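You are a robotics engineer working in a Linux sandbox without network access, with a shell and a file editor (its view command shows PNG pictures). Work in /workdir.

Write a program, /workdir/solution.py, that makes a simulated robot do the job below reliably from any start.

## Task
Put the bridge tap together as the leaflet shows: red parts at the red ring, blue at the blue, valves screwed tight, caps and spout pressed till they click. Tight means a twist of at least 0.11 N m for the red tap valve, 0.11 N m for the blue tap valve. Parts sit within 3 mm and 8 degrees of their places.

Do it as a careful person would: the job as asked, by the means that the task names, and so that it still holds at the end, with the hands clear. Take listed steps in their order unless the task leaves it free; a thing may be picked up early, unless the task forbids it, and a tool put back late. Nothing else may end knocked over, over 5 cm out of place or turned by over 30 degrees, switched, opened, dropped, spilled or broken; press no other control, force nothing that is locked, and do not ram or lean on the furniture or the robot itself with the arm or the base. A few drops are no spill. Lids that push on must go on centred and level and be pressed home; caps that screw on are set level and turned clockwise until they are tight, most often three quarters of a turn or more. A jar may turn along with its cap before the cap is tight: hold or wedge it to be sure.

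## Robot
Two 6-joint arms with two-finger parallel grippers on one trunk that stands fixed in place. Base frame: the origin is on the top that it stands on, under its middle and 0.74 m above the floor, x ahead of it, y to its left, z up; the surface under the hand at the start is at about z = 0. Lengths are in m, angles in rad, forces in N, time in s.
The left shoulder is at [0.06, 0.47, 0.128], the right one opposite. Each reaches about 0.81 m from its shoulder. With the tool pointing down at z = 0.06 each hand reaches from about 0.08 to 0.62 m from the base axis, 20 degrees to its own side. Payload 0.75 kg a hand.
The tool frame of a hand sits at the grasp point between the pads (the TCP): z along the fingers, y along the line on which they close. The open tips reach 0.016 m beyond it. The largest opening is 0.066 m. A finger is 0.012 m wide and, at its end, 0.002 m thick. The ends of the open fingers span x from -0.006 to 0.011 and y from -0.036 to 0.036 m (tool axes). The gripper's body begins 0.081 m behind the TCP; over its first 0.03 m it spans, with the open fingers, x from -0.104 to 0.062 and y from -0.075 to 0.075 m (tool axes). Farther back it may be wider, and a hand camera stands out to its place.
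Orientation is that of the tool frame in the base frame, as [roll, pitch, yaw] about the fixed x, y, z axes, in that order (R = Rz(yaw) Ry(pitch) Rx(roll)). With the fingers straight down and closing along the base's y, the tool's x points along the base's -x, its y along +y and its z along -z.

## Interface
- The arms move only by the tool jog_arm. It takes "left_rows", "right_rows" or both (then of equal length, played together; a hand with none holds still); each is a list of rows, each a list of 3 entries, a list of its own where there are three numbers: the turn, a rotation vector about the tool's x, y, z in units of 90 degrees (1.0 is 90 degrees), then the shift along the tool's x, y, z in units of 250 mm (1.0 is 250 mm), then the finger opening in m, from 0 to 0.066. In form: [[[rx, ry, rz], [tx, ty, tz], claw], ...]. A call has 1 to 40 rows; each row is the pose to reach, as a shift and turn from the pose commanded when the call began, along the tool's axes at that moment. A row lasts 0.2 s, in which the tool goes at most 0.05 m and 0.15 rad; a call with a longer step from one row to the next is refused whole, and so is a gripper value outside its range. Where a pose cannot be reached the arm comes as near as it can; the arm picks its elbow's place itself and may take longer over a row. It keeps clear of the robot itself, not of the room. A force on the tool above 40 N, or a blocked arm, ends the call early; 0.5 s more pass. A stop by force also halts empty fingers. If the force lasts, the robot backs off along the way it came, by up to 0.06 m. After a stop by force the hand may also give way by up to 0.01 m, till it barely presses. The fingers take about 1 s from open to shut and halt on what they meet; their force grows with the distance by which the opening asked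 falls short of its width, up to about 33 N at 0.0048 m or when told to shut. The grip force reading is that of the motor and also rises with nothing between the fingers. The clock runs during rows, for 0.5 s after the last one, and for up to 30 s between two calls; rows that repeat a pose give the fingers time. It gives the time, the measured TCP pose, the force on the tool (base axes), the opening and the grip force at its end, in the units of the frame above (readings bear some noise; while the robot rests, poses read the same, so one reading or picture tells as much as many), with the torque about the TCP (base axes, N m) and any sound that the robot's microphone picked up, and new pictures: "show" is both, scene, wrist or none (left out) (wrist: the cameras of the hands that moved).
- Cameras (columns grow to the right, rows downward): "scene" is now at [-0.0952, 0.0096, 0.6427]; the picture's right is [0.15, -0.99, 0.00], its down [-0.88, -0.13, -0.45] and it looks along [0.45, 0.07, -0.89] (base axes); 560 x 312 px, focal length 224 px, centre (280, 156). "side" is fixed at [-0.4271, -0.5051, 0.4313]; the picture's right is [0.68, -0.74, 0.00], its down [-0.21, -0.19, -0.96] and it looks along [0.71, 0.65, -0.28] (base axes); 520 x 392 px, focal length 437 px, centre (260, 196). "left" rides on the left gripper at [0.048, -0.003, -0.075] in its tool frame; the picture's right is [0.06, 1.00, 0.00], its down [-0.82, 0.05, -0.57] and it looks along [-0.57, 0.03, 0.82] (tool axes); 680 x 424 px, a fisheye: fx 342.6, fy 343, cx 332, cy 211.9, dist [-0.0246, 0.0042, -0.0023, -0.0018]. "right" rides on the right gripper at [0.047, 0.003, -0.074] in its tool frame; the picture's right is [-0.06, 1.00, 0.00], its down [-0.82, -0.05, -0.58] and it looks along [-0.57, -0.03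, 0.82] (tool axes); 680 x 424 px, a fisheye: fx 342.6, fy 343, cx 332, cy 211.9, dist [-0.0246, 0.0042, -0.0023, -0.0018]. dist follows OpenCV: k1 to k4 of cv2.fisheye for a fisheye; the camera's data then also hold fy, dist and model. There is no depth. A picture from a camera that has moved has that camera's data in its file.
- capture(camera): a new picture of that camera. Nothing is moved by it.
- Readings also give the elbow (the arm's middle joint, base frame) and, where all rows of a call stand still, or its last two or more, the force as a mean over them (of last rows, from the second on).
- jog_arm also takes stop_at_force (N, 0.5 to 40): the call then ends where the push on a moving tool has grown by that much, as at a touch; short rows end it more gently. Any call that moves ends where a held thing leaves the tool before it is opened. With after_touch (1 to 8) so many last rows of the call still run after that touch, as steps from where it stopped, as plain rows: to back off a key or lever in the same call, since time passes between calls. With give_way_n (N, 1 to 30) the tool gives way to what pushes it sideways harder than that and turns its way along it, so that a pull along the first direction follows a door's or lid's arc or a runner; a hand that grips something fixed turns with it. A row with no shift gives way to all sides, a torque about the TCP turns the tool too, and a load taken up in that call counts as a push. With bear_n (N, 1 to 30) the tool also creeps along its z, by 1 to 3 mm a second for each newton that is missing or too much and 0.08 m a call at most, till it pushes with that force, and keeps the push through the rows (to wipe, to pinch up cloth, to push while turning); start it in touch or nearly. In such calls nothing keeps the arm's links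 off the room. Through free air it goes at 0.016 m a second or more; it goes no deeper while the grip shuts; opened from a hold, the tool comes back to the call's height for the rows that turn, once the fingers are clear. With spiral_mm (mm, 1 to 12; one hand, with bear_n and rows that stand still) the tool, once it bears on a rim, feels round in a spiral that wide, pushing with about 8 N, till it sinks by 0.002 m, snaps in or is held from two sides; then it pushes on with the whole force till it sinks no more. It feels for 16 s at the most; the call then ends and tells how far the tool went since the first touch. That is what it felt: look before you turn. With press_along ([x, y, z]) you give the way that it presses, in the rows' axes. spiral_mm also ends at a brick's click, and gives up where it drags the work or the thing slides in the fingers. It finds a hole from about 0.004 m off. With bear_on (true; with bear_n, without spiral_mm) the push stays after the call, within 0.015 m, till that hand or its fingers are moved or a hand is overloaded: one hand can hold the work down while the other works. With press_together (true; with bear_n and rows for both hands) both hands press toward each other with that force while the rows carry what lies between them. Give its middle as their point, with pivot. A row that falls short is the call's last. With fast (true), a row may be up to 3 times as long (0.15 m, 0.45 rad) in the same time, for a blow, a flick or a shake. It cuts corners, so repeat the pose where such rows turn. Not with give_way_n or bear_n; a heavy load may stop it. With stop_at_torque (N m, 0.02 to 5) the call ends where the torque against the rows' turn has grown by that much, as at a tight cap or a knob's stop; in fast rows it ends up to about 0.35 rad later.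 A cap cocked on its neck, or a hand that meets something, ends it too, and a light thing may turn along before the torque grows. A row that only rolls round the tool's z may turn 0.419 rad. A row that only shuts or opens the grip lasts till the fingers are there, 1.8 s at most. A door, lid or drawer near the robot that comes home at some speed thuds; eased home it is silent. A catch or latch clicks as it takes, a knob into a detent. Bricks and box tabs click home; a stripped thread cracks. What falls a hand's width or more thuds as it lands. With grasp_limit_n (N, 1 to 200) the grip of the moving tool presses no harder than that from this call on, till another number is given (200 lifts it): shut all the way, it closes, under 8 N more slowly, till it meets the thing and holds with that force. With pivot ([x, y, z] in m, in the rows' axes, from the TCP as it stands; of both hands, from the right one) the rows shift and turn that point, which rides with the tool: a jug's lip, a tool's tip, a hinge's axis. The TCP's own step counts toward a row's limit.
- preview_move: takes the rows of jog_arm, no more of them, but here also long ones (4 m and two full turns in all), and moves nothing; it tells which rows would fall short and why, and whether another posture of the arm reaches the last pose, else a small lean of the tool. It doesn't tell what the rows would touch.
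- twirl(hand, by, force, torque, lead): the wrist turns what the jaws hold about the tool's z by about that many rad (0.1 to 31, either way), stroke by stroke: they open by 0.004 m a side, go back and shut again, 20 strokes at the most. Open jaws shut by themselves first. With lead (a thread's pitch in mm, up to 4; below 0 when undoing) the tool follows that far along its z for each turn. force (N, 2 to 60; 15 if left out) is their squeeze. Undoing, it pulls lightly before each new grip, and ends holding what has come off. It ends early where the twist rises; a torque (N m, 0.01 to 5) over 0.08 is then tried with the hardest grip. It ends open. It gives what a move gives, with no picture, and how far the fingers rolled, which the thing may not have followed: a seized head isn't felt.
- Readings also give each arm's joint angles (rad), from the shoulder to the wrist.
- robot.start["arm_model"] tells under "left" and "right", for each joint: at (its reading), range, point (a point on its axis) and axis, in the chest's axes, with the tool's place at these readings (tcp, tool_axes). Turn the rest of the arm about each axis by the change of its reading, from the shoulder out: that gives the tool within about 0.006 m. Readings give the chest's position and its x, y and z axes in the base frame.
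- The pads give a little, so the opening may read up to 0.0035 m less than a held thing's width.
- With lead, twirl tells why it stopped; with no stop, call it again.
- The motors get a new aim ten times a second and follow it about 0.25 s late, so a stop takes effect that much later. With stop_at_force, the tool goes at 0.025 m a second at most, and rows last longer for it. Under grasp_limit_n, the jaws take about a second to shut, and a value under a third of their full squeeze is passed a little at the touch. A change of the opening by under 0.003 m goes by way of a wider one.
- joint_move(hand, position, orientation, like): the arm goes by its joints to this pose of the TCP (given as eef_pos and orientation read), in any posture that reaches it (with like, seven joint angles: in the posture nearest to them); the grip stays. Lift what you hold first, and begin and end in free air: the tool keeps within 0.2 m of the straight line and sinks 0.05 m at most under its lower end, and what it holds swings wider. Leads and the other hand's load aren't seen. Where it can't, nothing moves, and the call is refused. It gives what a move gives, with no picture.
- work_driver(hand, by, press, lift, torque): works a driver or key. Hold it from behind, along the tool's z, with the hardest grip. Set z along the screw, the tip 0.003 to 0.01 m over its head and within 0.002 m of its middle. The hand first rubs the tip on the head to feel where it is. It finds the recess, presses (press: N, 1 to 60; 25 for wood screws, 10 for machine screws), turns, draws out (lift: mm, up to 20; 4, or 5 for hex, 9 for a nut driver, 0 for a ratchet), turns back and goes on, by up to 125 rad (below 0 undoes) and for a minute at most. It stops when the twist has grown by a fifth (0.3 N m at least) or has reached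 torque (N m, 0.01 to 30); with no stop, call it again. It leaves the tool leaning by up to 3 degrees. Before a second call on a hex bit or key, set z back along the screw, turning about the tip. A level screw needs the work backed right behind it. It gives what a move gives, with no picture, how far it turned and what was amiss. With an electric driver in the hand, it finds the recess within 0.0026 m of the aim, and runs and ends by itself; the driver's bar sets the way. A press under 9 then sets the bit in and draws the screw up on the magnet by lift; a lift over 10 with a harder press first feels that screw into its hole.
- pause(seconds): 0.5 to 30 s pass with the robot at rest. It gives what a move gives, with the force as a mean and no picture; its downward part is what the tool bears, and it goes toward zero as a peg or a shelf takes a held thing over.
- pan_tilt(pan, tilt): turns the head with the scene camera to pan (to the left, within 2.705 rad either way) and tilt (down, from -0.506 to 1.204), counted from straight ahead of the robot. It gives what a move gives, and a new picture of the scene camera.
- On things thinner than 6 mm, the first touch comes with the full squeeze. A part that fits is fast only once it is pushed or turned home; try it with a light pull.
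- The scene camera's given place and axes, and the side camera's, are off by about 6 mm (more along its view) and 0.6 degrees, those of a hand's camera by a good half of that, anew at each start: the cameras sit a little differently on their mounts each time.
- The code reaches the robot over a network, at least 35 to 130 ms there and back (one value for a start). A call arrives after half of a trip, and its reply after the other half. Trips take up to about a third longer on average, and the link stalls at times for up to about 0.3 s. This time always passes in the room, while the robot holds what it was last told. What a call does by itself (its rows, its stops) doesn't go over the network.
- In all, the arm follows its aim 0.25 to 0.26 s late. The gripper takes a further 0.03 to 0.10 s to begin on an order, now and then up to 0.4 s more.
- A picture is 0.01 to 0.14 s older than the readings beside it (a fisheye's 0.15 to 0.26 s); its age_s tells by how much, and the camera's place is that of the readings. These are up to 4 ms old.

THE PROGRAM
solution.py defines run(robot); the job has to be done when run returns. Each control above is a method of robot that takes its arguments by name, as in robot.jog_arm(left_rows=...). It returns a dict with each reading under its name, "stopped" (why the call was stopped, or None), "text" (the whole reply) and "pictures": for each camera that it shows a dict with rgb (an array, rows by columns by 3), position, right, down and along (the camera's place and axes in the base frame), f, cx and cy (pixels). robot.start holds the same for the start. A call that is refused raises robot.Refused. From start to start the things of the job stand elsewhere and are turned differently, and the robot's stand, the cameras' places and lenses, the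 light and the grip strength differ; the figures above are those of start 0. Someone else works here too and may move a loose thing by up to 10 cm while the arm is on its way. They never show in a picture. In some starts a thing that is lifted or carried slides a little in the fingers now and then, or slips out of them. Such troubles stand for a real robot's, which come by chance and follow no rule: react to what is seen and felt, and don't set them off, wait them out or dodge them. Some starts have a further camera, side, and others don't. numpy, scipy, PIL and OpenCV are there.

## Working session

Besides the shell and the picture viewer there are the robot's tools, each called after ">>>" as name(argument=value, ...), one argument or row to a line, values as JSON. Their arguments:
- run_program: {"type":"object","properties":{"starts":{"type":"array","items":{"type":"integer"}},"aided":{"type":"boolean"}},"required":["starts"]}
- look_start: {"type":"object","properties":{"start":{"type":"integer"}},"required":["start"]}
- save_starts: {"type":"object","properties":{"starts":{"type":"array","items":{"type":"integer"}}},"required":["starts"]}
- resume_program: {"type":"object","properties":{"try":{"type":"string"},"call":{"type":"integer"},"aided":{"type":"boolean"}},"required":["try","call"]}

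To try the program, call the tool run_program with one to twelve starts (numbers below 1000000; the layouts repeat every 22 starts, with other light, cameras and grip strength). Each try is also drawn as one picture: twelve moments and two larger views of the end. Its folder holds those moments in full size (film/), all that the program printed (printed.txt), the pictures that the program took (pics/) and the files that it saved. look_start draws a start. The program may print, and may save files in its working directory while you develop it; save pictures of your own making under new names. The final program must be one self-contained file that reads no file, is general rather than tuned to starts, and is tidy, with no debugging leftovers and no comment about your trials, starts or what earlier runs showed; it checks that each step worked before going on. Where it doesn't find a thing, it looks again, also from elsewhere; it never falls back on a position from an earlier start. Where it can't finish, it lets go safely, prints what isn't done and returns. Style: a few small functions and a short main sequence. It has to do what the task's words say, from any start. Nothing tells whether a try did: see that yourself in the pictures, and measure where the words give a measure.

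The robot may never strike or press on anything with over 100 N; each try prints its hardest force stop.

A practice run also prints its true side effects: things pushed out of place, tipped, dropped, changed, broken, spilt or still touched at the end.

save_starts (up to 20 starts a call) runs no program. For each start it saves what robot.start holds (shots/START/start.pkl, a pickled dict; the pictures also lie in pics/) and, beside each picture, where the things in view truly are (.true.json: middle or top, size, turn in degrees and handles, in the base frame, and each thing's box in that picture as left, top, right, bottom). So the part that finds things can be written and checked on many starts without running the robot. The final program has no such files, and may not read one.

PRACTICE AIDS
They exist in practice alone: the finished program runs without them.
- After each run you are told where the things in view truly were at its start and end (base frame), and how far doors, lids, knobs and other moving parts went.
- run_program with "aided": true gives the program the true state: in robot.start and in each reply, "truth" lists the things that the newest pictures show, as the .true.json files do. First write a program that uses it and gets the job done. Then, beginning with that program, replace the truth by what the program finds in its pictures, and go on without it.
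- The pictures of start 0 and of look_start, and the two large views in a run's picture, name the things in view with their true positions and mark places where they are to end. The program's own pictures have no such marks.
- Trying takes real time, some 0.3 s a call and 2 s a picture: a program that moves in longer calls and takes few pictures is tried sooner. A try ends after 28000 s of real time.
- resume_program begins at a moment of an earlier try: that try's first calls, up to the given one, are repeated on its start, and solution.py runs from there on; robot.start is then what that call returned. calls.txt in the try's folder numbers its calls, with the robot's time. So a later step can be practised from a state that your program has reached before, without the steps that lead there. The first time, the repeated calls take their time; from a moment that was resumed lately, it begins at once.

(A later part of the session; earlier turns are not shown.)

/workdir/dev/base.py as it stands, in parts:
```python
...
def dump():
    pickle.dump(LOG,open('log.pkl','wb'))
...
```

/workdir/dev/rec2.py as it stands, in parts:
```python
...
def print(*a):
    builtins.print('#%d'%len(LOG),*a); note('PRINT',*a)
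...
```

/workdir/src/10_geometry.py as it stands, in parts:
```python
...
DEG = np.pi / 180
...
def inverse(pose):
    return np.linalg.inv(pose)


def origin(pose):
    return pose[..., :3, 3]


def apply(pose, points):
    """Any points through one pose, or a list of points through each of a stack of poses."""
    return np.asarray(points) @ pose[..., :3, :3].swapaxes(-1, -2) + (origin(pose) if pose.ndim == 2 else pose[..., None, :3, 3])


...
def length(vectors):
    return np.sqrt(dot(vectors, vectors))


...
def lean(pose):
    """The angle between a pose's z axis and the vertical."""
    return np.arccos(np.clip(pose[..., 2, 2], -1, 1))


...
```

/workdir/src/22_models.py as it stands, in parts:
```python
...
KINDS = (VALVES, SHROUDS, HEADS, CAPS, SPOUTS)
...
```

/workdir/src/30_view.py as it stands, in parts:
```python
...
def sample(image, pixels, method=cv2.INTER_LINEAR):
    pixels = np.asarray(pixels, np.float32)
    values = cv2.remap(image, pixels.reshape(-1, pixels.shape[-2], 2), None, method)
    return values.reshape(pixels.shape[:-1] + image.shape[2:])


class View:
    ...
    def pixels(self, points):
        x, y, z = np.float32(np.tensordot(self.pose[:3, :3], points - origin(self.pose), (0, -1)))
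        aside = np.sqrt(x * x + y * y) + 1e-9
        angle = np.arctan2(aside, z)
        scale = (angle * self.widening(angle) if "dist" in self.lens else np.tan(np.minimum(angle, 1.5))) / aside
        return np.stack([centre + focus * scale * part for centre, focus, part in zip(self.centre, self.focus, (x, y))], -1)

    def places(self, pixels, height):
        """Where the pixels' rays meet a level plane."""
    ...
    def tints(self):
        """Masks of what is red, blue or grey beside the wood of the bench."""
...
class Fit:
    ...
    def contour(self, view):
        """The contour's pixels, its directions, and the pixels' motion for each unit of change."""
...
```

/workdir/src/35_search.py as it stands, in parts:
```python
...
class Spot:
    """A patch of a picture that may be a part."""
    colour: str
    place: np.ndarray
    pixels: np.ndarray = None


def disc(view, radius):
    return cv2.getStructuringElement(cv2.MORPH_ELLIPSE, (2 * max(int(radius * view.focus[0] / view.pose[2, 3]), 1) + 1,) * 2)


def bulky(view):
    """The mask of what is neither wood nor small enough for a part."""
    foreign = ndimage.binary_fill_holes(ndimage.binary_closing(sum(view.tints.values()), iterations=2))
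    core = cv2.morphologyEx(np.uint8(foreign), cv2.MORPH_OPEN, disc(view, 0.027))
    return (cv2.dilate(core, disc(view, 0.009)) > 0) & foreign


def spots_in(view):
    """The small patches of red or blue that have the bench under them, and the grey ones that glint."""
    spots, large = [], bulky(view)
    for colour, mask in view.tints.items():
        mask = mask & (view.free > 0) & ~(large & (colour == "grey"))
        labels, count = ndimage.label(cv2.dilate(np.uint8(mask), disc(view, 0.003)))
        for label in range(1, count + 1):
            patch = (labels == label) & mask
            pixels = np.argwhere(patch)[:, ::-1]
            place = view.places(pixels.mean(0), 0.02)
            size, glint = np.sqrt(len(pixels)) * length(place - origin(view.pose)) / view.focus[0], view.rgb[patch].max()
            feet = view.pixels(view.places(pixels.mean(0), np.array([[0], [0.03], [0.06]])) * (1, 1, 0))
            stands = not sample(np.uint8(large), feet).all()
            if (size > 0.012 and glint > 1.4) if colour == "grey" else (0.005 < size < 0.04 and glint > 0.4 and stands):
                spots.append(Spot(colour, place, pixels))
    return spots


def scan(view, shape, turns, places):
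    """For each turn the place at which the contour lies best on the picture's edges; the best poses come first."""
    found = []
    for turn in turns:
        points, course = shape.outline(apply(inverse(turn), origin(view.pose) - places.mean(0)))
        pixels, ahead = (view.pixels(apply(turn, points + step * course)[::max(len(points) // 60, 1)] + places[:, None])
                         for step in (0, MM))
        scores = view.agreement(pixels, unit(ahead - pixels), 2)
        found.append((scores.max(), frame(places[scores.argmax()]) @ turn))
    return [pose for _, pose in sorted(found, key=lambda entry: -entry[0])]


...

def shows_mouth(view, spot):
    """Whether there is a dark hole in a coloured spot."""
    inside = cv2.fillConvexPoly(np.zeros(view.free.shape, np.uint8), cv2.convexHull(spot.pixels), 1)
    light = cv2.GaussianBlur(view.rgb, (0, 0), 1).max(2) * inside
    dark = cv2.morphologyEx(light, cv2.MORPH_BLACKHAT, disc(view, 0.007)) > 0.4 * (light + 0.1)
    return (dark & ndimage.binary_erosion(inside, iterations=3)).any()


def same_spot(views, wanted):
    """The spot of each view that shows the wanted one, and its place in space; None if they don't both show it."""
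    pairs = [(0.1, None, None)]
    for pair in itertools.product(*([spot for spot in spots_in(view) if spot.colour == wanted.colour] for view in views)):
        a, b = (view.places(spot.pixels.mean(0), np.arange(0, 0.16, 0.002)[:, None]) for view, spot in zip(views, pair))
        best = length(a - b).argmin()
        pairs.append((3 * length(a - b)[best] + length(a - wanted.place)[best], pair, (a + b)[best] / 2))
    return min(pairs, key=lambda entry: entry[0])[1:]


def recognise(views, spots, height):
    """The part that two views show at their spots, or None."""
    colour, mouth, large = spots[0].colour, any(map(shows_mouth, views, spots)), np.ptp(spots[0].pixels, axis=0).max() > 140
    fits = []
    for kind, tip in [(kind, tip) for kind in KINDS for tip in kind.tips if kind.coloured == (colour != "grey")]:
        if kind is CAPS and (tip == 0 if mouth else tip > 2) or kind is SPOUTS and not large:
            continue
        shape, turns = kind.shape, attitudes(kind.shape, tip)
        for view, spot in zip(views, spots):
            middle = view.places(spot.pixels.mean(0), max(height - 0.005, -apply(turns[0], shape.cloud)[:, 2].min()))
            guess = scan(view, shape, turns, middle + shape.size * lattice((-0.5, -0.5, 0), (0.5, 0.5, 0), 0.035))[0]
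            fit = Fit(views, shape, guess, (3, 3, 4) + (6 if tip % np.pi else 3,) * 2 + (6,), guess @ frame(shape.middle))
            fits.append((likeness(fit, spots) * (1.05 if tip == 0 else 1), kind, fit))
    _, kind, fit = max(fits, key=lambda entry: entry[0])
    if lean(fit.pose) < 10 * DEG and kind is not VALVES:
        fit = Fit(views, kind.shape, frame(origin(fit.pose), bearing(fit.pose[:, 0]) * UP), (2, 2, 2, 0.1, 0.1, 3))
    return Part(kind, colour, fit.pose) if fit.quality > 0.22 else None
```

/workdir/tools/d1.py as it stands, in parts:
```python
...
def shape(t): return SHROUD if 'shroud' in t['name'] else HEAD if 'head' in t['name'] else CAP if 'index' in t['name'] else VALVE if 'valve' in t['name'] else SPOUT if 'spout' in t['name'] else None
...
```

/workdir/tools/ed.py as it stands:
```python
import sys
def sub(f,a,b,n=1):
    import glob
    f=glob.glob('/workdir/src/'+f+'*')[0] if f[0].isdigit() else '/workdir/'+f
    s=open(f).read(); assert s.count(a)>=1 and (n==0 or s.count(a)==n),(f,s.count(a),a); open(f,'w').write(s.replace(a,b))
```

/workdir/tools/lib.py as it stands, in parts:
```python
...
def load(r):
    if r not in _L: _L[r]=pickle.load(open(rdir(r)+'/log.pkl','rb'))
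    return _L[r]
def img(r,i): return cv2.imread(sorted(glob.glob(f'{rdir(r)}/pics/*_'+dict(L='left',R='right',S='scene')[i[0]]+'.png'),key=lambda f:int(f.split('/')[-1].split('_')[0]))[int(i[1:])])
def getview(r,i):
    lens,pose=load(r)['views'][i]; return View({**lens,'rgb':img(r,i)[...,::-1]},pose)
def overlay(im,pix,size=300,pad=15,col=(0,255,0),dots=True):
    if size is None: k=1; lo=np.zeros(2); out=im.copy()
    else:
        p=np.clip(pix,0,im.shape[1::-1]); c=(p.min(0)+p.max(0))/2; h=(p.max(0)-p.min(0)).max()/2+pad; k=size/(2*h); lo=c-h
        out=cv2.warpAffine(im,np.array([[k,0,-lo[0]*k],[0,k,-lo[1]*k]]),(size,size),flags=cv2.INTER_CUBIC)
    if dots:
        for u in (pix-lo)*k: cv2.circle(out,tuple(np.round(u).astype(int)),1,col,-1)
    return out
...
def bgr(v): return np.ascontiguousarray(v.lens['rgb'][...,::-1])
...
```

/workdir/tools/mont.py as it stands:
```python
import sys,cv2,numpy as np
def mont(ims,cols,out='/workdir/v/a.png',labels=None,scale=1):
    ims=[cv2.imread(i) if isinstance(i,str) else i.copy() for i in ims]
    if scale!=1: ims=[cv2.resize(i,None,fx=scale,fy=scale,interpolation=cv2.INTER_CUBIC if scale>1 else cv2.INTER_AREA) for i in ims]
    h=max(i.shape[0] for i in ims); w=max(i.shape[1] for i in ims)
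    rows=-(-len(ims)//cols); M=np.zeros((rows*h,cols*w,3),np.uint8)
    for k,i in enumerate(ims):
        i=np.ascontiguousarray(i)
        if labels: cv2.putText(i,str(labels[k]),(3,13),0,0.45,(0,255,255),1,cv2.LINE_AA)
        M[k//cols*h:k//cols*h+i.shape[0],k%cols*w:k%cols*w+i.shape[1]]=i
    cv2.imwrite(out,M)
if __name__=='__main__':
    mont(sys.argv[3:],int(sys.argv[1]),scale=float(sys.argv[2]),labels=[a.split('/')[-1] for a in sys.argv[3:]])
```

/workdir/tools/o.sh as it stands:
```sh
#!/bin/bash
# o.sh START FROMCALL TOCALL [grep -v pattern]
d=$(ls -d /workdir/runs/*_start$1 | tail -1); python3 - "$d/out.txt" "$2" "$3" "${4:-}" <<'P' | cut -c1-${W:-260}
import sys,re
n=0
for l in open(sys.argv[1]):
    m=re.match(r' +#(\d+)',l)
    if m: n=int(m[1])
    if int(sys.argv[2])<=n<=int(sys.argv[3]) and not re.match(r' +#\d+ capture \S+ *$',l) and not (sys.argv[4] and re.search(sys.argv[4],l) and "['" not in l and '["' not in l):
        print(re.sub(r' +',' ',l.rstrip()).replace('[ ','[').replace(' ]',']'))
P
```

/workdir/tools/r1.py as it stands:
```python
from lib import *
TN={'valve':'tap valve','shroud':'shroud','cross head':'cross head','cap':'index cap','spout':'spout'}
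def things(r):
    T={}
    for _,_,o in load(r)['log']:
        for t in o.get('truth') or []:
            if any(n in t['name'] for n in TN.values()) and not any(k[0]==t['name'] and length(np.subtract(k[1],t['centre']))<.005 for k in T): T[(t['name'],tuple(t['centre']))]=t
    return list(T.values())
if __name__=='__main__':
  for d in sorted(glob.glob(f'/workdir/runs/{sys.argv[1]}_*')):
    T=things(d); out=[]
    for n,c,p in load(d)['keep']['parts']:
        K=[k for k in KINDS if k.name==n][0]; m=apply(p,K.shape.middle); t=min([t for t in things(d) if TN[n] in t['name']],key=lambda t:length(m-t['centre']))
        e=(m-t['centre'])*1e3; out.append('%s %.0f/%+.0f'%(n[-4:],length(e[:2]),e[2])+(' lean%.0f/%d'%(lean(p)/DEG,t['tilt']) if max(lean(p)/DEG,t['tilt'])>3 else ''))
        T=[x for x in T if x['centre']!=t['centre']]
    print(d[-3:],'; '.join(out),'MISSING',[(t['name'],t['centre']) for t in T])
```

```bash
cd /workdir/tools; cat > s2.py <<'E'
from lib import *
# scene crops around missed things
ims=[];labs=[]
for r,c in eval(sys.argv[1]):
    v=getview(str(r),'S1'); im=bgr(v); t=v.tints; m=np.zeros_like(im)
    m[t['grey']]=(160,160,160); m[t['red']]=(0,0,255); m[t['blue']]=(255,0,0); m[bulky(v)]//=2
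    for s in spots_in(v): m[tuple(s.pixels.T[::-1])]=(0,255,0)
    p=v.pixels(np.array([c]))
    ims+=[overlay(x,p,250,25,dots=False) for x in(im,m)]; labs+=[r,'']
    ids=[i for i,(l,P) in load(str(r))['views'].items() if i[0]!='S' and int(i[1:])>5 and length((origin(P)-c)[:2])<.13]; print(r,ids)
mont(ims,6,labels=labs)
E
python3 s2.py '[(46,[0.558, 0.324, 0.01]),(51,[0.505, 0.342, 0.01]),(53,[0.369, 0.242, 0.053]),(57,[0.058, 0.308, 0.01]),(57,[0.11, 0.195, 0.01]),(59,[0.101, 0.342, 0.013])]'; cd ..; for s in 53 57; do tools/o.sh $s 40 90 | grep "^ #.* l \|RECOG" | cut -c1-110 ; done
```

```text
46 ['L18']
51 ['L12', 'L13']
53 ['L9', 'L10', 'L12', 'L13', 'L17', 'L18', 'L21']
57 ['L8', 'L12', 'L14', 'L16', 'L17']
57 ['L8', 'L9', 'L12', 'L13', 'L14', 'L15', 'L17']
59 ['L10', 'L11', 'L14', 'L16', 'L17']
 RECOG R10 R11 red h8 cap [264.9 -202. 2.1] lean 0.0@20 yaw 0.1 q0.45 TRUE d[-3. 0.9 1.9] yaw 33.0 tilt 0 z 0.
 #44 t144 l 12 [186.3 214.6 136.3] lag [-0. 1. -0.] F [4.2 -6.3 1.8] Tz 0.02 w66.0
 #46 t149 l 21 [234.3 188.2 137.] lag [0.9 -1.3 0.8] F [-6. 6.4 -2.8] Tz 0.05 w66.0
 RECOG L8 L9 grey h22 cross head [194.7 185.8 11.4] lean 0.0@56 yaw 2.4 q0.38 TRUE d[-3.3 1.8 2.4] yaw 138.0 t
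 #48 t161 l 26 [469.2 265.4 136.9] lag [0.6 -0.8 0.6] F [-8.5 4.6 -1.6] Tz -0.04 w66.0
 #50 t166 l 18 [515.3 311.7 124.9] lag [0.7 0. -0.4] F [-13.2 1.4 -1.8] Tz 0.14 w66.0
 RECOG L10 L11 grey h24 shroud [473.7 248.3 8.1] lean 25.2@-1 yaw 0.3 q0.61 TRUE d[-3.7 3.1 -0.2] yaw -129.0 t
 #52 t178 l 14 [381.5 283.8 136.9] lag [-0.7 0.4 0.6] F [9.7 -5.2 0.6] Tz 0.02 w66.0
 #54 t183 l 21 [407.4 236.1 136.6] lag [1.2 -0.2 0.3] F [-8.7 7.2 -3.1] Tz -0.07 w66.0
 #56 t191 l 28 [69.5 319.8 136.2] lag [0.2 0.3 -0.1] F [1.4 -4.9 3.1] Tz -0.01 w66.0
 #58 t197 l 21 [44.8 272.3 137.4] lag [-0.5 -0.2 1.2] F [1.1 4.7 -3.5] Tz -0.07 w66.0
 RECOG L14 L15 grey h20 shroud [64.2 279.3 0.7] lean 0.0@-1 yaw 0.0 q0.39 TRUE d[-1.7 1.2 0.7] yaw -131.0 tilt
 #60 t206 l 15 [453.6 356.5 135.5] lag [-0.5 0.4 -0.8] F [-8.1 2.1 -1.1] Tz -0.02 w66.0
 #62 t210 l 18 [483. 316.7 136.6] lag [0.5 -0.6 0.3] F [-11.5 6.7 -2.4] Tz -0.06 w66.0
 #64 t216 l 18 [411. 332.6 166.7] lag [-0.3 -0.2 0.4] F [10. -5.9 0.6] Tz 0.01 w66.0
 #66 t222 l 21 [464.3 341.2 165.9] lag [0.7 0.1 -0.4] F [-12.3 3. -3.2] Tz 0.02 w66.0
 RECOG L18 L19 red h52 valve [439.4 324.1 7.2] lean 0.8@-86 yaw -0.3 q0.44 TRUE d[-4.4 2.5 -1.8] yaw 1.0 tilt 
 #68 t230 l 21 [262. 420.6 137.3] lag [-0.5 0.4 1.] F [6.7 -1. 3.3] Tz 0.02 w66.0
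 #70 t235 l 21 [300.8 382. 137.2] lag [0.9 -0.8 0.9] F [-7. 4.8 -3.2] Tz -0.05 w66.0
 RECOG L20 L21 grey h20 cross head [272.3 399.1 9.8] lean 0.0@179 yaw 8.3 q0.44 TRUE d[-4.7 3.1 0.8] yaw 54.0 
 #72 t245 l 18 [315.4 472. 302.6] lag [-1.3 0.1 1.4] F [1.2 -0.7 -4.6] Tz 0.0 w66.0
 RECOG R10 R11 blue h18 cap [351.5 -331.7 11.4] lean 0.0@36 yaw -0.2 q0.34 TRUE d[-7.4 -4.7 2.2] yaw 176.0 til
 #44 t141 l 14 [103.6 206.5 135.9] lag [0.1 1.2 -0.3] F [0.8 -5.2 2.4] Tz -0.01 w65.9
 #46 t146 l 21 [141.2 167.7 136.2] lag [0.3 -0.3 -0.1] F [-4.3 8.4 -4.2] Tz 0.05 w65.9
 #48 t153 l 25 [430. 201.5 135.8] lag [-1.3 -0.1 -0.5] F [-8.4 5.3 -0.8] Tz 0.02 w65.9
 #50 t158 l 16 [473.1 208.2 135.6] lag [0.3 0.1 -0.7] F [-4.3 2.5 -0.5] Tz -0.04 w65.9
 RECOG L10 L11 blue h56 valve [421.5 164.6 13.2] lean 1.2@44 yaw 0.9 q0.46 TRUE d[0.2 -4.8 4.2] yaw -13.0 tilt
 #52 t165 l 13 [120.9 228.2 136.6] lag [0.6 0.2 0.4] F [3. -8. 1.6] Tz 0.03 w65.9
 #54 t170 l 21 [157.9 190.3 136.2] lag [0.1 -0.3 -0.1] F [-4.7 7.7 -2.6] Tz 0.01 w65.9
 #56 t177 l 21 [93.5 231.6 136.7] lag [0.4 1.2 0.4] F [1.5 -7.7 2.5] Tz 0.0 w65.9
 #58 t182 l 21 [130.9 193. 136.3] lag [0.5 -0.1 0.] F [-4. 7.1 -3.] Tz 0.02 w65.9
 #60 t187 l 18 [79.5 328.9 136.4] lag [-0.6 0.8 0.1] F [2.5 -4. 5.4] Tz -0.05 w65.9
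 #62 t192 l 21 [55.8 280. 136.6] lag [-0.3 -0.9 0.3] F [1.1 6. -4.4] Tz -0.11 w65.9
 #64 t197 l 12 [315.9 397.3 135.5] lag [-2.5 -0.3 -0.8] F [3.4 -2.4 0.8] Tz 0.01 w65.9
 #66 t203 l 21 [356.1 360.3 136.2] lag [0.3 -0. -0.1] F [-7.3 3.9 -2.4] Tz 0.01 w65.9
 RECOG L18 L19 grey h32 shroud [336.1 371.8 12.9] lean 0.0@58 yaw 0.2 q0.43 TRUE d[1.2 -4.3 3.9] yaw 25.0 tilt
 #68 t215 l 21 [483.8 401.1 135.8] lag [-0.8 -0.5 -0.5] F [-9.9 1.3 -2.1] Tz -0.02 w65.9
 #70 t219 l 18 [513.3 362.5 136.2] lag [0.5 -0.3 -0.1] F [-13.7 5.1 -3.6] Tz -0.01 w65.9
 #72 t225 l 18 [439.8 380.5 148.5] lag [-0.3 0.4 0.2] F [11.3 -3.4 0.8] Tz -0.01 w65.9
 #74 t230 l 21 [478.6 343.2 148.1] lag [1.1 0.5 -0.1] F [-13.3 5.6 -3.4] Tz -0.06 w65.9
 RECOG L22 L23 red h54 valve [474.5 362.2 10.9] lean 0.5@-127 yaw 1.1 q0.44 TRUE d[1.3 -5.1 1.9] yaw -89.0 til
 #76 t239 l 21 [377.3 418.3 136.4] lag [-0.3 -0.2 0.2] F [9.3 -0.7 0.5] Tz -0.01 w65.9
 #78 t244 l 21 [415.7 381. 136.1] lag [0.7 -0.1 -0.2] F [-10. 3.8 -2.9] Tz -0.09 w65.9
 RECOG L24 L25 grey h32 shroud [400.8 387.8 12.6] lean 0.0@-69 yaw 0.2 q0.42 TRUE d[1.9 -5.3 3.6] yaw 128.0 ti
 #80 t254 l 18 [317.2 469.7 304.5] lag [0.3 -0.6 0.4] F [1.3 -0.7 -5.6] Tz 0.0 w65.9
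```

View /workdir/v/a.png

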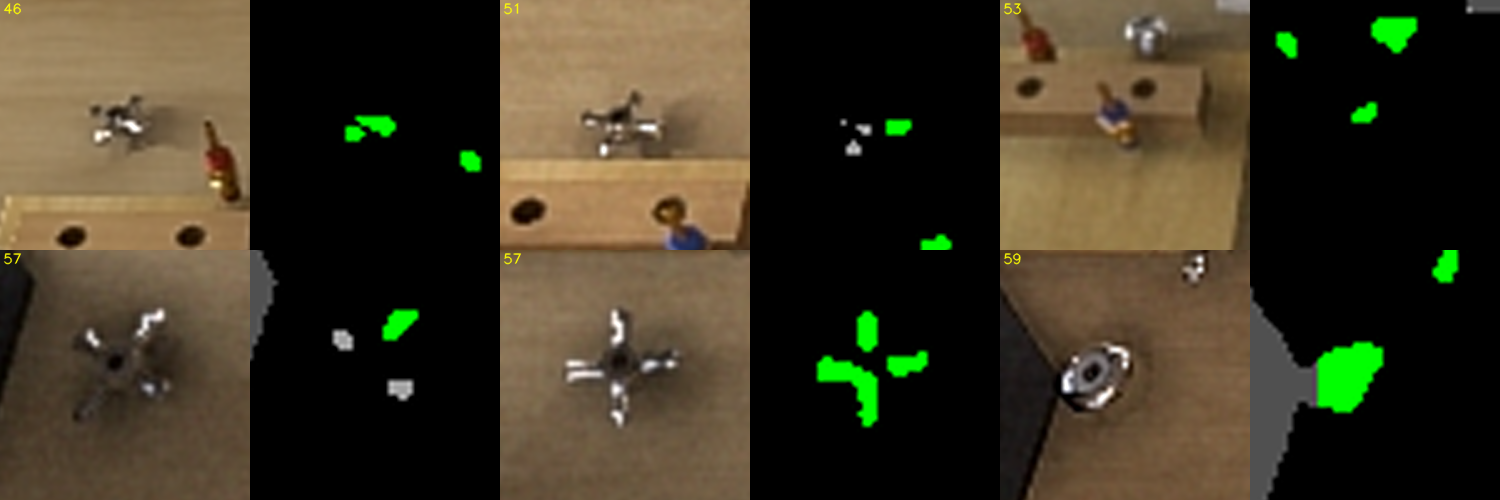

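```bash
cd /workdir/tools; cat > s3.py <<'E'
from lib import *
ims=[];labs=[]
for r,c,ids in eval(sys.argv[1]):
  for i in ids.split():
    v=getview(str(r),i); im=bgr(v); t=v.tints; m=np.zeros_like(im)
    m[t['grey']]=(160,160,160); m[t['red']]=(0,0,255); m[t['blue']]=(255,0,0); m[bulky(v)]//=2
    for s in spots_in(v): m[tuple(s.pixels.T[::-1])]=(0,255,0)
    p=v.pixels(np.array([c]))
    ims+=[overlay(x,p,250,80,dots=False) for x in(im,m)]; labs+=['%s %s'%(r,i),'max %.2f'%v.rgb[length(v.grid-p)<50].max()]
mont(ims,6,labels=labs)
E
python3 s3.py '[(51,[0.505, 0.342, 0.01],"L12 L13"),(53,[0.369, 0.242, 0.053],"L12 L13"),(57,[0.058, 0.308, 0.01],"L16 L17"),(57,[0.11, 0.195, 0.01],"L8 L9 L12 L13"),(59,[0.101, 0.342, 0.013],"L10 L11")]'; cd ..; tools/o.sh 59 40 90 | grep "^ #.* l \|RECOG" | cut -c1-90;  tools/o.sh 51 44 90 | grep "^ #.* l \|RECOG" | cut -c1-90
```

```text
 RECOG R10 R11 red h18 cap [206.7 -95.4 10.7] lean 0.0@-167 yaw -0.4 q0.40 TRUE d[-1.2 2.5
 #44 t132 l 10 [384.6 307. 136.6] lag [-0.2 1. 0.4] F [0.9 -0.1 6.1] Tz 0.01 w65.9
 #46 t137 l 18 [413.7 266.3 136.] lag [0.7 -0.8 -0.3] F [-9.9 7.4 -4.3] Tz -0.07 w65.9
 RECOG L8 L9 blue h42 valve [389. 284.4 -0.7] lean 0.4@-133 yaw -0.4 q0.55 TRUE d[-6.1 4.1
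 #48 t146 l 23 [153. 343. 136.7] lag [0.1 0.6 0.4] F [3.6 -3.7 3.8] Tz 0.01 w65.9
 #50 t151 l 21 [161.1 289.1 136.6] lag [-0. -1. 0.4] F [-1.8 6.8 -4.4] Tz 0.01 w65.9
 RECOG L10 L11 grey h24 cross head [174.7 310.7 9.8] lean 0.0@-113 yaw 49.5 q0.44 TRUE d[-
 #52 t163 l 18 [289.2 338.2 136.4] lag [-0.7 0.5 0.1] F [5.5 -4. 0.1] Tz -0.05 w65.9
 #54 t169 l 21 [313.8 289.8 136.5] lag [-0. -0.8 0.2] F [-7.9 7.7 -4.] Tz -0.03 w65.9
 RECOG L12 L13 grey h28 shroud [304.1 310.7 8.4] lean 0.0@24 yaw 0.5 q0.50 TRUE d[-5.8 3.5
 #56 t181 l 23 [177.6 346. 136.8] lag [-0.8 1.1 0.6] F [5.2 -3.9 5.4] Tz 0.01 w65.9
 #58 t187 l 21 [186.3 291.9 136.8] lag [-0.4 -0.7 0.6] F [-3.1 5.6 -3.5] Tz -0.04 w65.9
 #60 t191 l 11 [70.9 342.6 137.2] lag [0.2 -1.1 0.9] F [-0.9 -7.8 1.6] Tz -0.02 w65.9
 #62 t199 l 33 [127.6 343.7 136.8] lag [0.4 0. 0.6] F [-3.5 3.9 -3.4] Tz 0.0 w65.9
 #64 t208 l 30 [478.3 502.3 136.3] lag [0. -1. 0.1] F [-11.4 -1.8 -2.2] Tz -0.02 w65.9
 #66 t212 l 18 [517.3 475.1 136.] lag [0.1 -0. -0.2] F [-14.5 2.2 -3.7] Tz -0.07 w65.9
 RECOG L18 L19 red h14 valve [496.8 508.8 12.6] lean 91.8@-12 yaw 148.5 q0.53 TRUE d[-8. 4
 #68 t220 l 16 [184.9 511.1 136.2] lag [-1.1 0.6 -0.] F [3.8 0. 5.8] Tz 0.01 w65.9
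 #70 t225 l 21 [238.8 502. 136.7] lag [0.5 -0.2 0.4] F [-7.7 -0.4 -4.2] Tz -0.07 w65.9
 RECOG L20 L21 grey h20 cross head [201.6 505.7 8.4] lean 0.0@58 yaw -1.4 q0.45 TRUE d[-8.
 #72 t235 l 23 [317.6 471.3 302.] lag [0. 0.8 -0.4] F [-5.5 0.1 -6.5] Tz 0.01 w65.9
 #44 t139 l 10 [367.4 293.5 136.3] lag [-1.2 0.1 -0.] F [0. 0.8 4.9] Tz 0.01 w65.9
 #46 t145 l 21 [393.2 244.9 136.9] lag [0.6 -1.3 0.7] F [-8.1 6.8 -2.2] Tz 0.03 w65.9
 RECOG L8 L9 blue h56 valve [373.3 261.5 13.6] lean 4.8@-164 yaw -0.1 q0.37 TRUE d[1.1 1.5
 #48 t156 l 28 [82.6 314.9 135.8] lag [-0.7 1. -0.5] F [0.5 -3.7 3.2] Tz 0.0 w65.9
 #50 t161 l 21 [58.6 265.4 137.2] lag [-0.7 -1.4 0.9] F [0.8 5.7 -3.4] Tz -0.05 w65.9
 RECOG L10 L11 grey h22 shroud [87.2 282.2 3.6] lean 0.0@14 yaw -1.6 q0.34 TRUE d[1.3 0.1 
 #52 t170 l 15 [465.6 329.5 137.] lag [-0.5 -0.7 0.8] F [-8.6 1.2 -1.] Tz 0.0 w65.9
 #54 t176 l 18 [512.6 345.8 136.2] lag [0.9 0.7 -0.] F [-9.1 1. -1.2] Tz 0.02 w65.9
 #56 t181 l 18 [272. 384.4 136.3] lag [-0.5 -0.3 0.] F [6. -1.7 3.5] Tz 0.02 w65.9
 #58 t187 l 21 [326.3 392.4 137.1] lag [1.7 -0.6 0.9] F [-7.6 0.4 -1.5] Tz 0.04 w65.9
 RECOG L14 L15 grey h26 cross head [295.5 392.9 12.] lean 0.0@148 yaw 72.8 q0.34 TRUE d[2.
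 #60 t199 l 23 [369.5 452.1 136.6] lag [-1.2 0.7 0.3] F [8.4 -1.1 0.] Tz -0.07 w65.9
 #62 t204 l 21 [418.9 476.2 137.1] lag [1.1 0.7 0.8] F [-9.3 -1.5 -2.5] Tz 0.03 w65.9
 RECOG L16 L17 red h56 valve [380.4 429.5 9.8] lean 1.0@96 yaw 0.5 q0.44 TRUE d[3.4 1.2 0.
 #64 t214 l 21 [186.9 481.8 135.9] lag [-1. -0.9 -0.4] F [2.9 1.4 4.4] Tz -0.02 w65.9
 #66 t219 l 21 [236.5 458.3 136.2] lag [1.4 -0.4 -0.] F [-4.6 1.4 -2.6] Tz -0.02 w65.9
 RECOG L18 L19 grey h24 shroud [221.5 481.4 3.5] lean 0.0@179 yaw -0.1 q0.39 TRUE d[0.6 -0
 #68 t230 l 21 [318.6 470.4 303.4] lag [0.4 0.1 0.6] F [-4.6 -0.4 -6.3] Tz 0.0 w65.9
```

View /workdir/v/a.png

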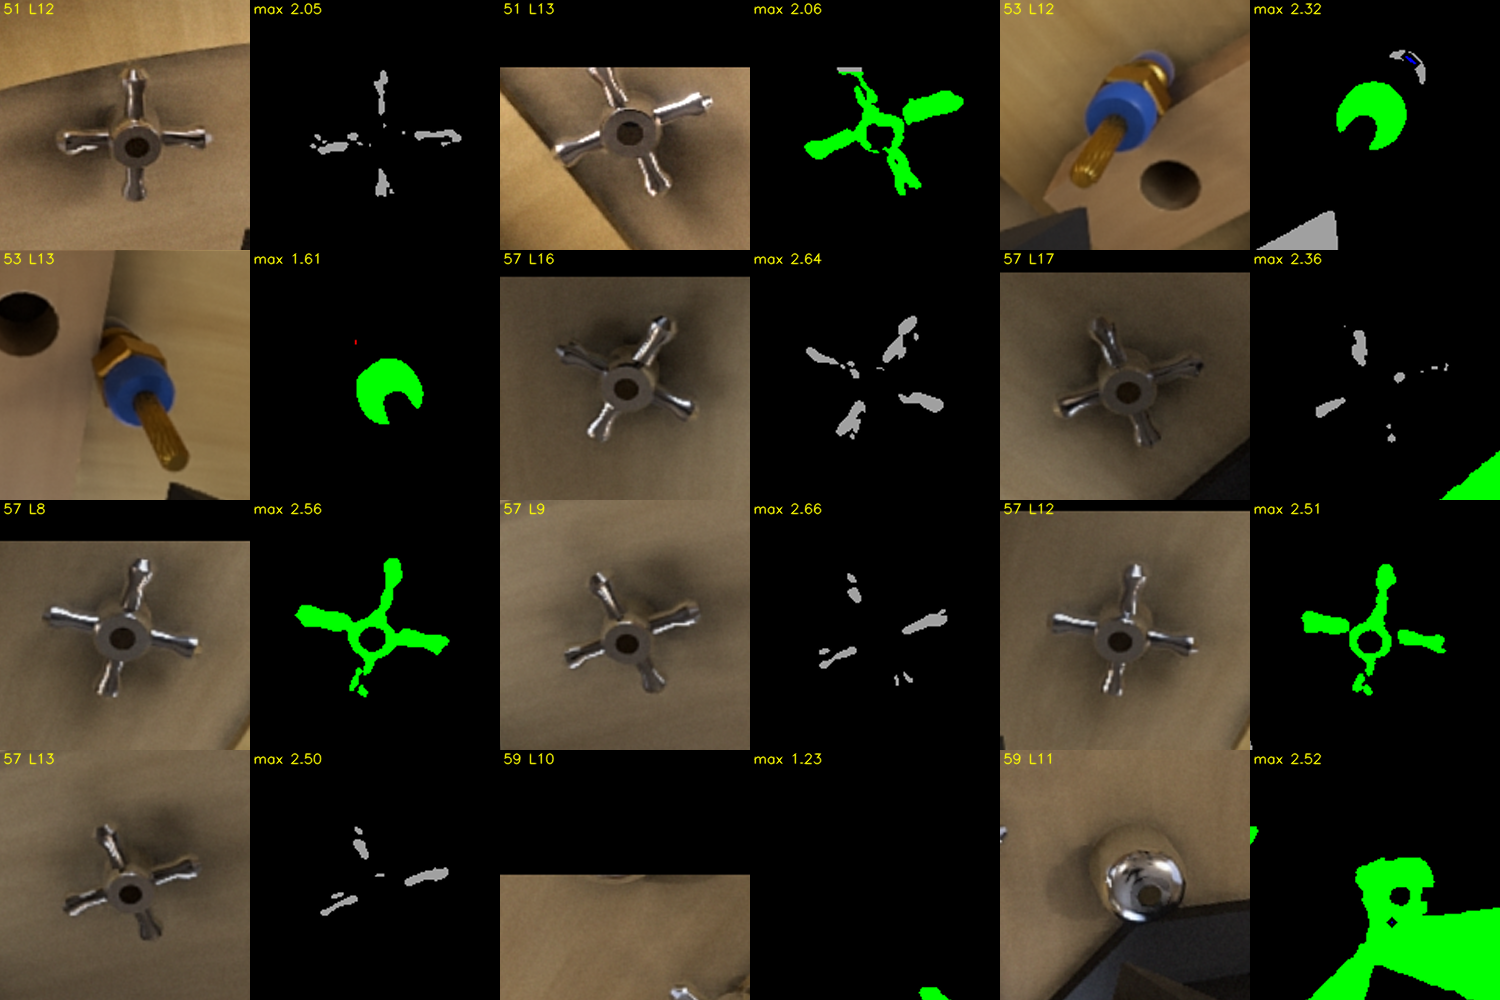

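```bash
cd /workdir/tools; export OMP_NUM_THREADS=1; ../tools/o.sh 46 40 90 | grep "^ #.* l \|RECOG" | cut -c1-150 | tail -14; python3 - <<'E'
from lib import *
for r in ('46','53'):
    v=getview(r,'S1'); print([(s.colour,(s.place*1e3).round().tolist()[:2]) for s in spots_in(v)])
vs=[getview('53',i) for i in('L12','L13')]
for v in vs: print([(s.colour,(s.place*1e3).round().tolist()[:2],len(s.pixels)) for s in spots_in(v)])
print(same_spot(vs,Spot('blue',np.array([.39,.26,.02])))[1])
E
```

```text
 #52 t162 l 16 [192.3 308.4 135.9] lag [0.5 0.7 -0.3] F [5.9 -4.1 3.2] Tz -0.01 w66.0
 #54 t168 l 21 [200.8 254.3 137.] lag [0.7 -1.2 0.8] F [-3.3 8.2 -3.] Tz -0.01 w66.0
 RECOG L12 L13 grey h24 cross head [195.9 300.1 15.] lean 0.0@-113 yaw 74.2 q0.43 TRUE d[0.9 4.1 6.] yaw 119.0 tilt 0 z 0.009 |HEAD 1 q0.43 e1480 |HEA
 #56 t178 l 18 [190.7 330.1 136.6] lag [-0.7 0.5 0.3] F [3.5 -5.5 3.3] Tz 0.03 w66.0
 #58 t183 l 21 [245.1 321.3 137.1] lag [1.5 -0. 0.8] F [-4.3 1. -1.4] Tz 0.01 w66.0
 #60 t190 l 23 [190.3 397.8 148.4] lag [-0.8 -0.2 0.1] F [2.6 -1.5 4.2] Tz -0.02 w66.0
 #62 t195 l 21 [245. 406.5 149.4] lag [1.7 0.2 1.1] F [-1.9 0.1 -1.2] Tz -0.03 w66.0
 RECOG L16 L17 grey h32 shroud [218.7 387.3 15.3] lean 0.0@-91 yaw 0.8 q0.50 TRUE d[-1.2 4.2 6.3] yaw 16.0 tilt 0 z 0.009 |SHROUD 1 q0.51 e1594 |SHROU
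 #64 t206 l 21 [517.8 333. 136.4] lag [0.3 1. 0.2] F [-9.9 3.2 -0.7] Tz 0.0 w66.0
 #66 t210 l 14 [511.9 276. 125.3] lag [0. -0.2 -0.] F [-11.7 7.2 -1.2] Tz -0.07 w66.0
 #68 t215 l 14 [362. 413.7 136.7] lag [-0.6 0.1 0.4] F [10.1 -2.1 1.7] Tz -0.03 w66.0
 #70 t220 l 21 [400.9 375.3 137.5] lag [0.8 -0.9 1.2] F [-9.3 3.4 -1.5] Tz 0.03 w66.0
 RECOG L20 L21 grey h34 shroud [386.1 393. 13.3] lean 0.0@-79 yaw -0.4 q0.39 TRUE d[-0.8 3.8 4.3] yaw -14.0 tilt 0 z 0.009 |SHROUD 4 q0.41 e1126 |SHRO
 #72 t231 l 18 [314.5 469.7 306.1] lag [-0.5 -0.2 1.2] F [2.3 -0.6 -6.] Tz 0.02 w66.0
[('red', [507.0, 233.0]), ('red', [260.0, -304.0]), ('blue', [449.0, 140.0]), ('blue', [334.0, -233.0]), ('grey', [1430.0, -643.0]), ('grey', [1490.0, 544.0]), ('grey', [1189.0, -423.0]), ('grey', [546.0, 323.0]), ('grey', [469.0, -483.0]), ('grey', [305.0, -58.0]), ('grey', [391.0, 404.0]), ('grey', [223.0, 396.0]), ('grey', [215.0, 312.0]), ('grey', [209.0, 284.0]), ('grey', [186.0, 295.0])]
[('red', [482.0, 347.0]), ('red', [261.0, -195.0]), ('blue', [445.0, -310.0]), ('grey', [1427.0, -656.0]), ('grey', [924.0, -359.0]), ('grey', [516.0, -547.0]), ('grey', [497.0, 257.0]), ('grey', [457.0, -433.0]), ('grey', [406.0, 266.0]), ('grey', [240.0, -26.0]), ('grey', [291.0, 411.0]), ('grey', [204.0, 190.0]), ('grey', [69.0, 290.0])]
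[('red', [464.0, 324.0], 1133), ('red', [271.0, -93.0], 60), ('blue', [373.0, 229.0], 1169), ('grey', [279.0, -12.0], 507), ('grey', [832.0, 378.0], 26334), ('grey', [483.0, 245.0], 1072), ('grey', [659.0, 195.0], 295), ('grey', [1210.0, -9.0], 2813), ('grey', [1742.0, -1400.0], 327)]
[('red', [439.0, 314.0], 116), ('red', [447.0, 356.0], 743), ('blue', [355.0, 262.0], 1086), ('grey', [481.0, 250.0], 1285), ('grey', [65.0, 286.0], 248)]
[0.36 0.25 0.05]
```

```bash
cd /workdir/tools; export OMP_NUM_THREADS=1; python3 - <<'E'
from ed import sub
sub('35','''    colour: str
    place: np.ndarray
    pixels: np.ndarray = None
''','''    view: View
    colour: str
    pixels: np.ndarray

    def place(self, height=0.02):
        return self.view.places(self.pixels.mean(0), np.expand_dims(height, -1))
''')
s=open('../src/35_search.py').read()
a=s.index('def spots_in'); b=s.index('def scan')
s=s[:a]+'''def spots_in(view):
    """The small patches of red or blue that have the bench under them, and the grey ones that glint."""
    spots, large = [], bulky(view)
    for colour, mask in view.tints.items():
        grey = colour == "grey"
        mask = mask & (view.free > 0) & ~(grey & (large | (view.rgb.max(2) < 0.45)))
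        labels, count = ndimage.label(cv2.dilate(np.uint8(mask), disc(view, 0.009 if grey else 0.003)))
        for label in range(1, count + 1):
            patch = (labels == label) & mask
            spot, glint = Spot(view, colour, np.argwhere(patch)[:, ::-1]), view.rgb[patch].max()
            size = np.sqrt(len(spot.pixels)) * length(spot.place() - origin(view.pose)) / view.focus[0]
            stands = not sample(np.uint8(large), view.pixels(spot.place([0, 0.03, 0.06]) * (1, 1, 0))).all()
            if (size > 0.007 and glint > 1.4) if grey else (0.005 < size < 0.04 and glint > 0.4 and stands):
                spots.append(spot)
    return spots


'''+s[b:]
a=s.index('def same_spot'); b=s.index('def recognise')
s=s[:a]+'''def same_spot(spots, others, wanted):
    """A spot from each of two views that show one thing near a place, and where it is; None if there are none."""
    pairs = [(0.1, None, None)]
    for pair in itertools.product(spots, others):
        a, b = (spot.place(np.arange(0, 0.16, 0.002)) for spot in pair)
        best = length(a - b).argmin()
        if pair[0].colour == pair[1].colour:
            pairs.append((2 * length(a - b)[best] + length(a - wanted)[best], pair, (a + b)[best] / 2))
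    return min(pairs, key=lambda entry: entry[0])[1:]


'''+s[b:]
s=s.replace('def shows_mouth(view, spot):\n    """Whether there is a dark hole in a coloured spot."""\n','def shows_mouth(spot):\n    """Whether there is a dark hole in a coloured spot."""\n    view = spot.view\n')
s=s.replace('''def recognise(views, spots, height):
    """The part that two views show at their spots, or None."""
    colour, mouth, large = spots[0].colour, any(map(shows_mouth, views, spots)), np.ptp(spots[0].pixels, axis=0).max() > 140
    fits = []
''','''def recognise(spots, height):
    """The part that two spots show, or None."""
    colour, mouth, large = spots[0].colour, any(map(shows_mouth, spots)), np.ptp(spots[0].pixels, axis=0).max() > 140
    views, fits = [spot.view for spot in spots], []
''').replace('''        for view, spot in zip(views, spots):
            middle = view.places(spot.pixels.mean(0), max(height - 0.005, -apply(turns[0], shape.cloud)[:, 2].min()))
            guess = scan(view, shape''','''        for spot in spots:
            middle = spot.place(max(height - 0.005, -apply(turns[0], shape.cloud)[:, 2].min()))
            guess = scan(spot.view, shape''')
open('../src/35_search.py','w').write(s)
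E
cat > r2.py <<'E'
# offline two-view recognition over all consecutive view pairs aimed at a true part
from r1 import *
import lib,time
from multiprocessing import Pool
def cases(d):
    V=load(d)['views']; ids=[i for i in V if i[0]!='S' and int(i[1:])>7]; out=[]
    for a,b in zip(ids[::2],ids[1::2]):
        call=V[b][0]['call']; M=load(d)['keep']['mount'][a[0]=='R']; tool=V[a][1]@inverse(M)
        aim=origin(tool)+tool[:3,2]*(.02-tool[2,3])/tool[2,2]
        if int(d.split('/')[-1][:3])>22: aim=aim-.02*tool[:3,0]
        T=[t for t in load(d)['log'][call][2]['truth'] if any(n in t['name'] for n in TN.values())]
        if not T: continue
        t=min(T,key=lambda t:length((aim-t['centre'])[:2]))
        if length((aim-t['centre'])[:2])<.045: out.append((d,a,b,aim,t))
    return out
L0=lib.likeness
def work(c):
    d,a,b,aim,t=c; vs=[getview(d,a),getview(d,b)]; F=[]; t0=time.process_time()
    def lk(fit,spots): e=L0(fit,spots); F.append((e,fit)); return e
    lib.likeness=lk
    pair,place=same_spot(*map(spots_in,vs),aim)
    if not pair: return c,None,'nopair',[]
    p=recognise(pair,place[2]); F.sort(key=lambda f:-f[0]); name=lambda f:[k.name for k in KINDS if k.shape is f.shape][0]
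    right=lambda n,pose:TN[n] in t['name'] and abs(lean(pose)/DEG-t['tilt'])<10
    ok=p and right(p.kind.name,p.pose) and length(p.middle-t['centre'])<.016
    g=max([e for e,f in F if right(name(f),f.pose)]+[1]); w=max([e for e,f in F if not right(name(f),f.pose)]+[1])
    info='%s h%.0f %s margin %.2f cpu%.1f '%('ok ' if ok else 'BAD',place[2]*1e3,p and (p.middle-t['centre'])*1e3,g/w,time.process_time()-t0)+' '.join('|%s %d q%.2f e%d'%(name(f)[-4:],lean(f.pose)/DEG,f.quality,e) for e,f in F[:4])
    return c,(g/w if ok else 0),info,[(name(f),lean(f.pose)/DEG,f.quality,e,[f.contour(v)[0] for v in vs]) for e,f in F]
if __name__=='__main__':
    C=[c for d in sorted(glob.glob(f'/workdir/runs/{sys.argv[1]}*')) for c in cases(d) if len(sys.argv)<3 or any(w in c[4]['name'] for w in sys.argv[2].split(','))]
    with Pool(2) as p: R=p.map(work,C,1)
    pickle.dump(R,open('/tmp/r2.pkl','wb')); R.sort(key=lambda r:r[1] or 0); print(len(R),'cases')
    for c,m,info,_ in R[:14]: print(c[0][-2:],c[1],c[4]['name'],c[4]['tilt'],info)
E
time python3 r2.py 022
```

```text
102 cases
46 L14 cross head 0 BAD h14 [0.82 3.58 6.19] margin 0.72 cpu4.7 |head 10 q0.39 e1182 |head 18 q0.35 e879 |head 0 q0.35 e850 |head 177 q0.34 e735
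48 L16 valve shroud 0 BAD h30 [-2.45  3.89 -3.73] margin 0.92 cpu3.9 |roud 178 q0.34 e1776 |roud 179 q0.34 e1770 |roud 13 q0.37 e1698 |roud 1 q0.30 e1635
50 L8 valve shroud 0 nopair
57 R10 blue index cap 0 BAD h18 [-8.14 -4.26 -0.65] margin 0.95 cpu2.2 |cap 87 q0.38 e7114 |cap 0 q0.35 e6739 |cap 1 q0.35 e6278 |cap 89 q0.33 e5753
59 L16 valve shroud 0 nopair
63 L16 valve shroud 18 BAD h24 [-8.81  8.99 -0.95] margin 1.00 cpu4.8 |roud 19 q0.37 e1174 |roud 2 q0.33 e1172 |roud 3 q0.33 e1163 |roud 19 q0.36 e1136
57 R8 red index cap 0 ok  h16 [-6.11 -4.34  0.02] margin 0.99 cpu2.4 |cap 83 q0.49 e7837 |cap 1 q0.44 e7752 |cap 1 q0.44 e7737 |cap 90 q0.42 e6519
44 L8 valve shroud 0 ok  h18 [4.28 7.25 0.64] margin 0.99 cpu4.6 |roud 13 q0.34 e1161 |roud 1 q0.34 e1154 |roud 1 q0.34 e1148 |roud 12 q0.33 e988
48 L8 valve shroud 0 ok  h30 [-3.84  5.13  1.27] margin 1.00 cpu3.9 |roud 1 q0.32 e2123 |roud 1 q0.32 e2118 |roud 11 q0.32 e2117 |roud 176 q0.31 e2084
49 L12 valve shroud 0 ok  h28 [-0.94 -0.22  0.45] margin 1.03 cpu4.4 |roud 0 q0.33 e2373 |roud 9 q0.35 e2363 |roud 0 q0.32 e2345 |roud 10 q0.32 e2302
59 R8 blue index cap 0 ok  h18 [-0.1   2.74  1.74] margin 1.03 cpu2.3 |cap 2 q0.50 e7168 |cap 2 q0.50 e7093 |cap 89 q0.48 e6931 |cap 95 q0.37 e5892
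50 R8 red index cap 0 ok  h16 [-4.54 -3.15 -0.33] margin 1.05 cpu2.6 |cap 2 q0.44 e7261 |cap 2 q0.42 e7080 |cap 88 q0.47 e6942 |cap 84 q0.42 e6658
60 L16 cross head 0 ok  h14 [-3.32 -0.11  2.48] margin 1.05 cpu5.4 |head 2 q0.37 e1243 |head 0 q0.37 e1229 |head 10 q0.37 e1187 |head 7 q0.36 e1156
49 R10 blue index cap 0 ok  h8 [-0.95 -2.6   2.28] margin 1.05 cpu2.0 |cap 1 q0.52 e7556 |cap 1 q0.52 e7529 |cap 87 q0.50 e7199 |cap 87 q0.48 e6928
real	3m17.475s
user	6m25.341s
sys	0m0.926s
```

```bash
cd /workdir/tools; cat > r3.py <<'E'
from lib import *
R=pickle.load(open('/tmp/r2.pkl','rb')); R.sort(key=lambda r:r[1] or 0); ims=[];labs=[]
for (d,a,b,aim,t),m,info,F in R[int(sys.argv[1]):int(sys.argv[2])]:
    if not F:
        for i in (a,b): ims+=[overlay(img(d,i),getview(d,i).pixels(np.array([t['centre']])),190,70,dots=False)]*2; labs+=[d[-2:]+i]*2
        continue
    for k,i in enumerate((a,b)):
        f=F[0]; ims+=[overlay(img(d,i),f[4][k],190,8,dots=x) for x in(0,1)]; labs+=[d[-2:]+i+' t%d'%t['tilt'],'%s %d'%f[:2]]
mont(ims,8,labels=labs)
E
python3 r3.py 0 10
```

```text
(no output)
```

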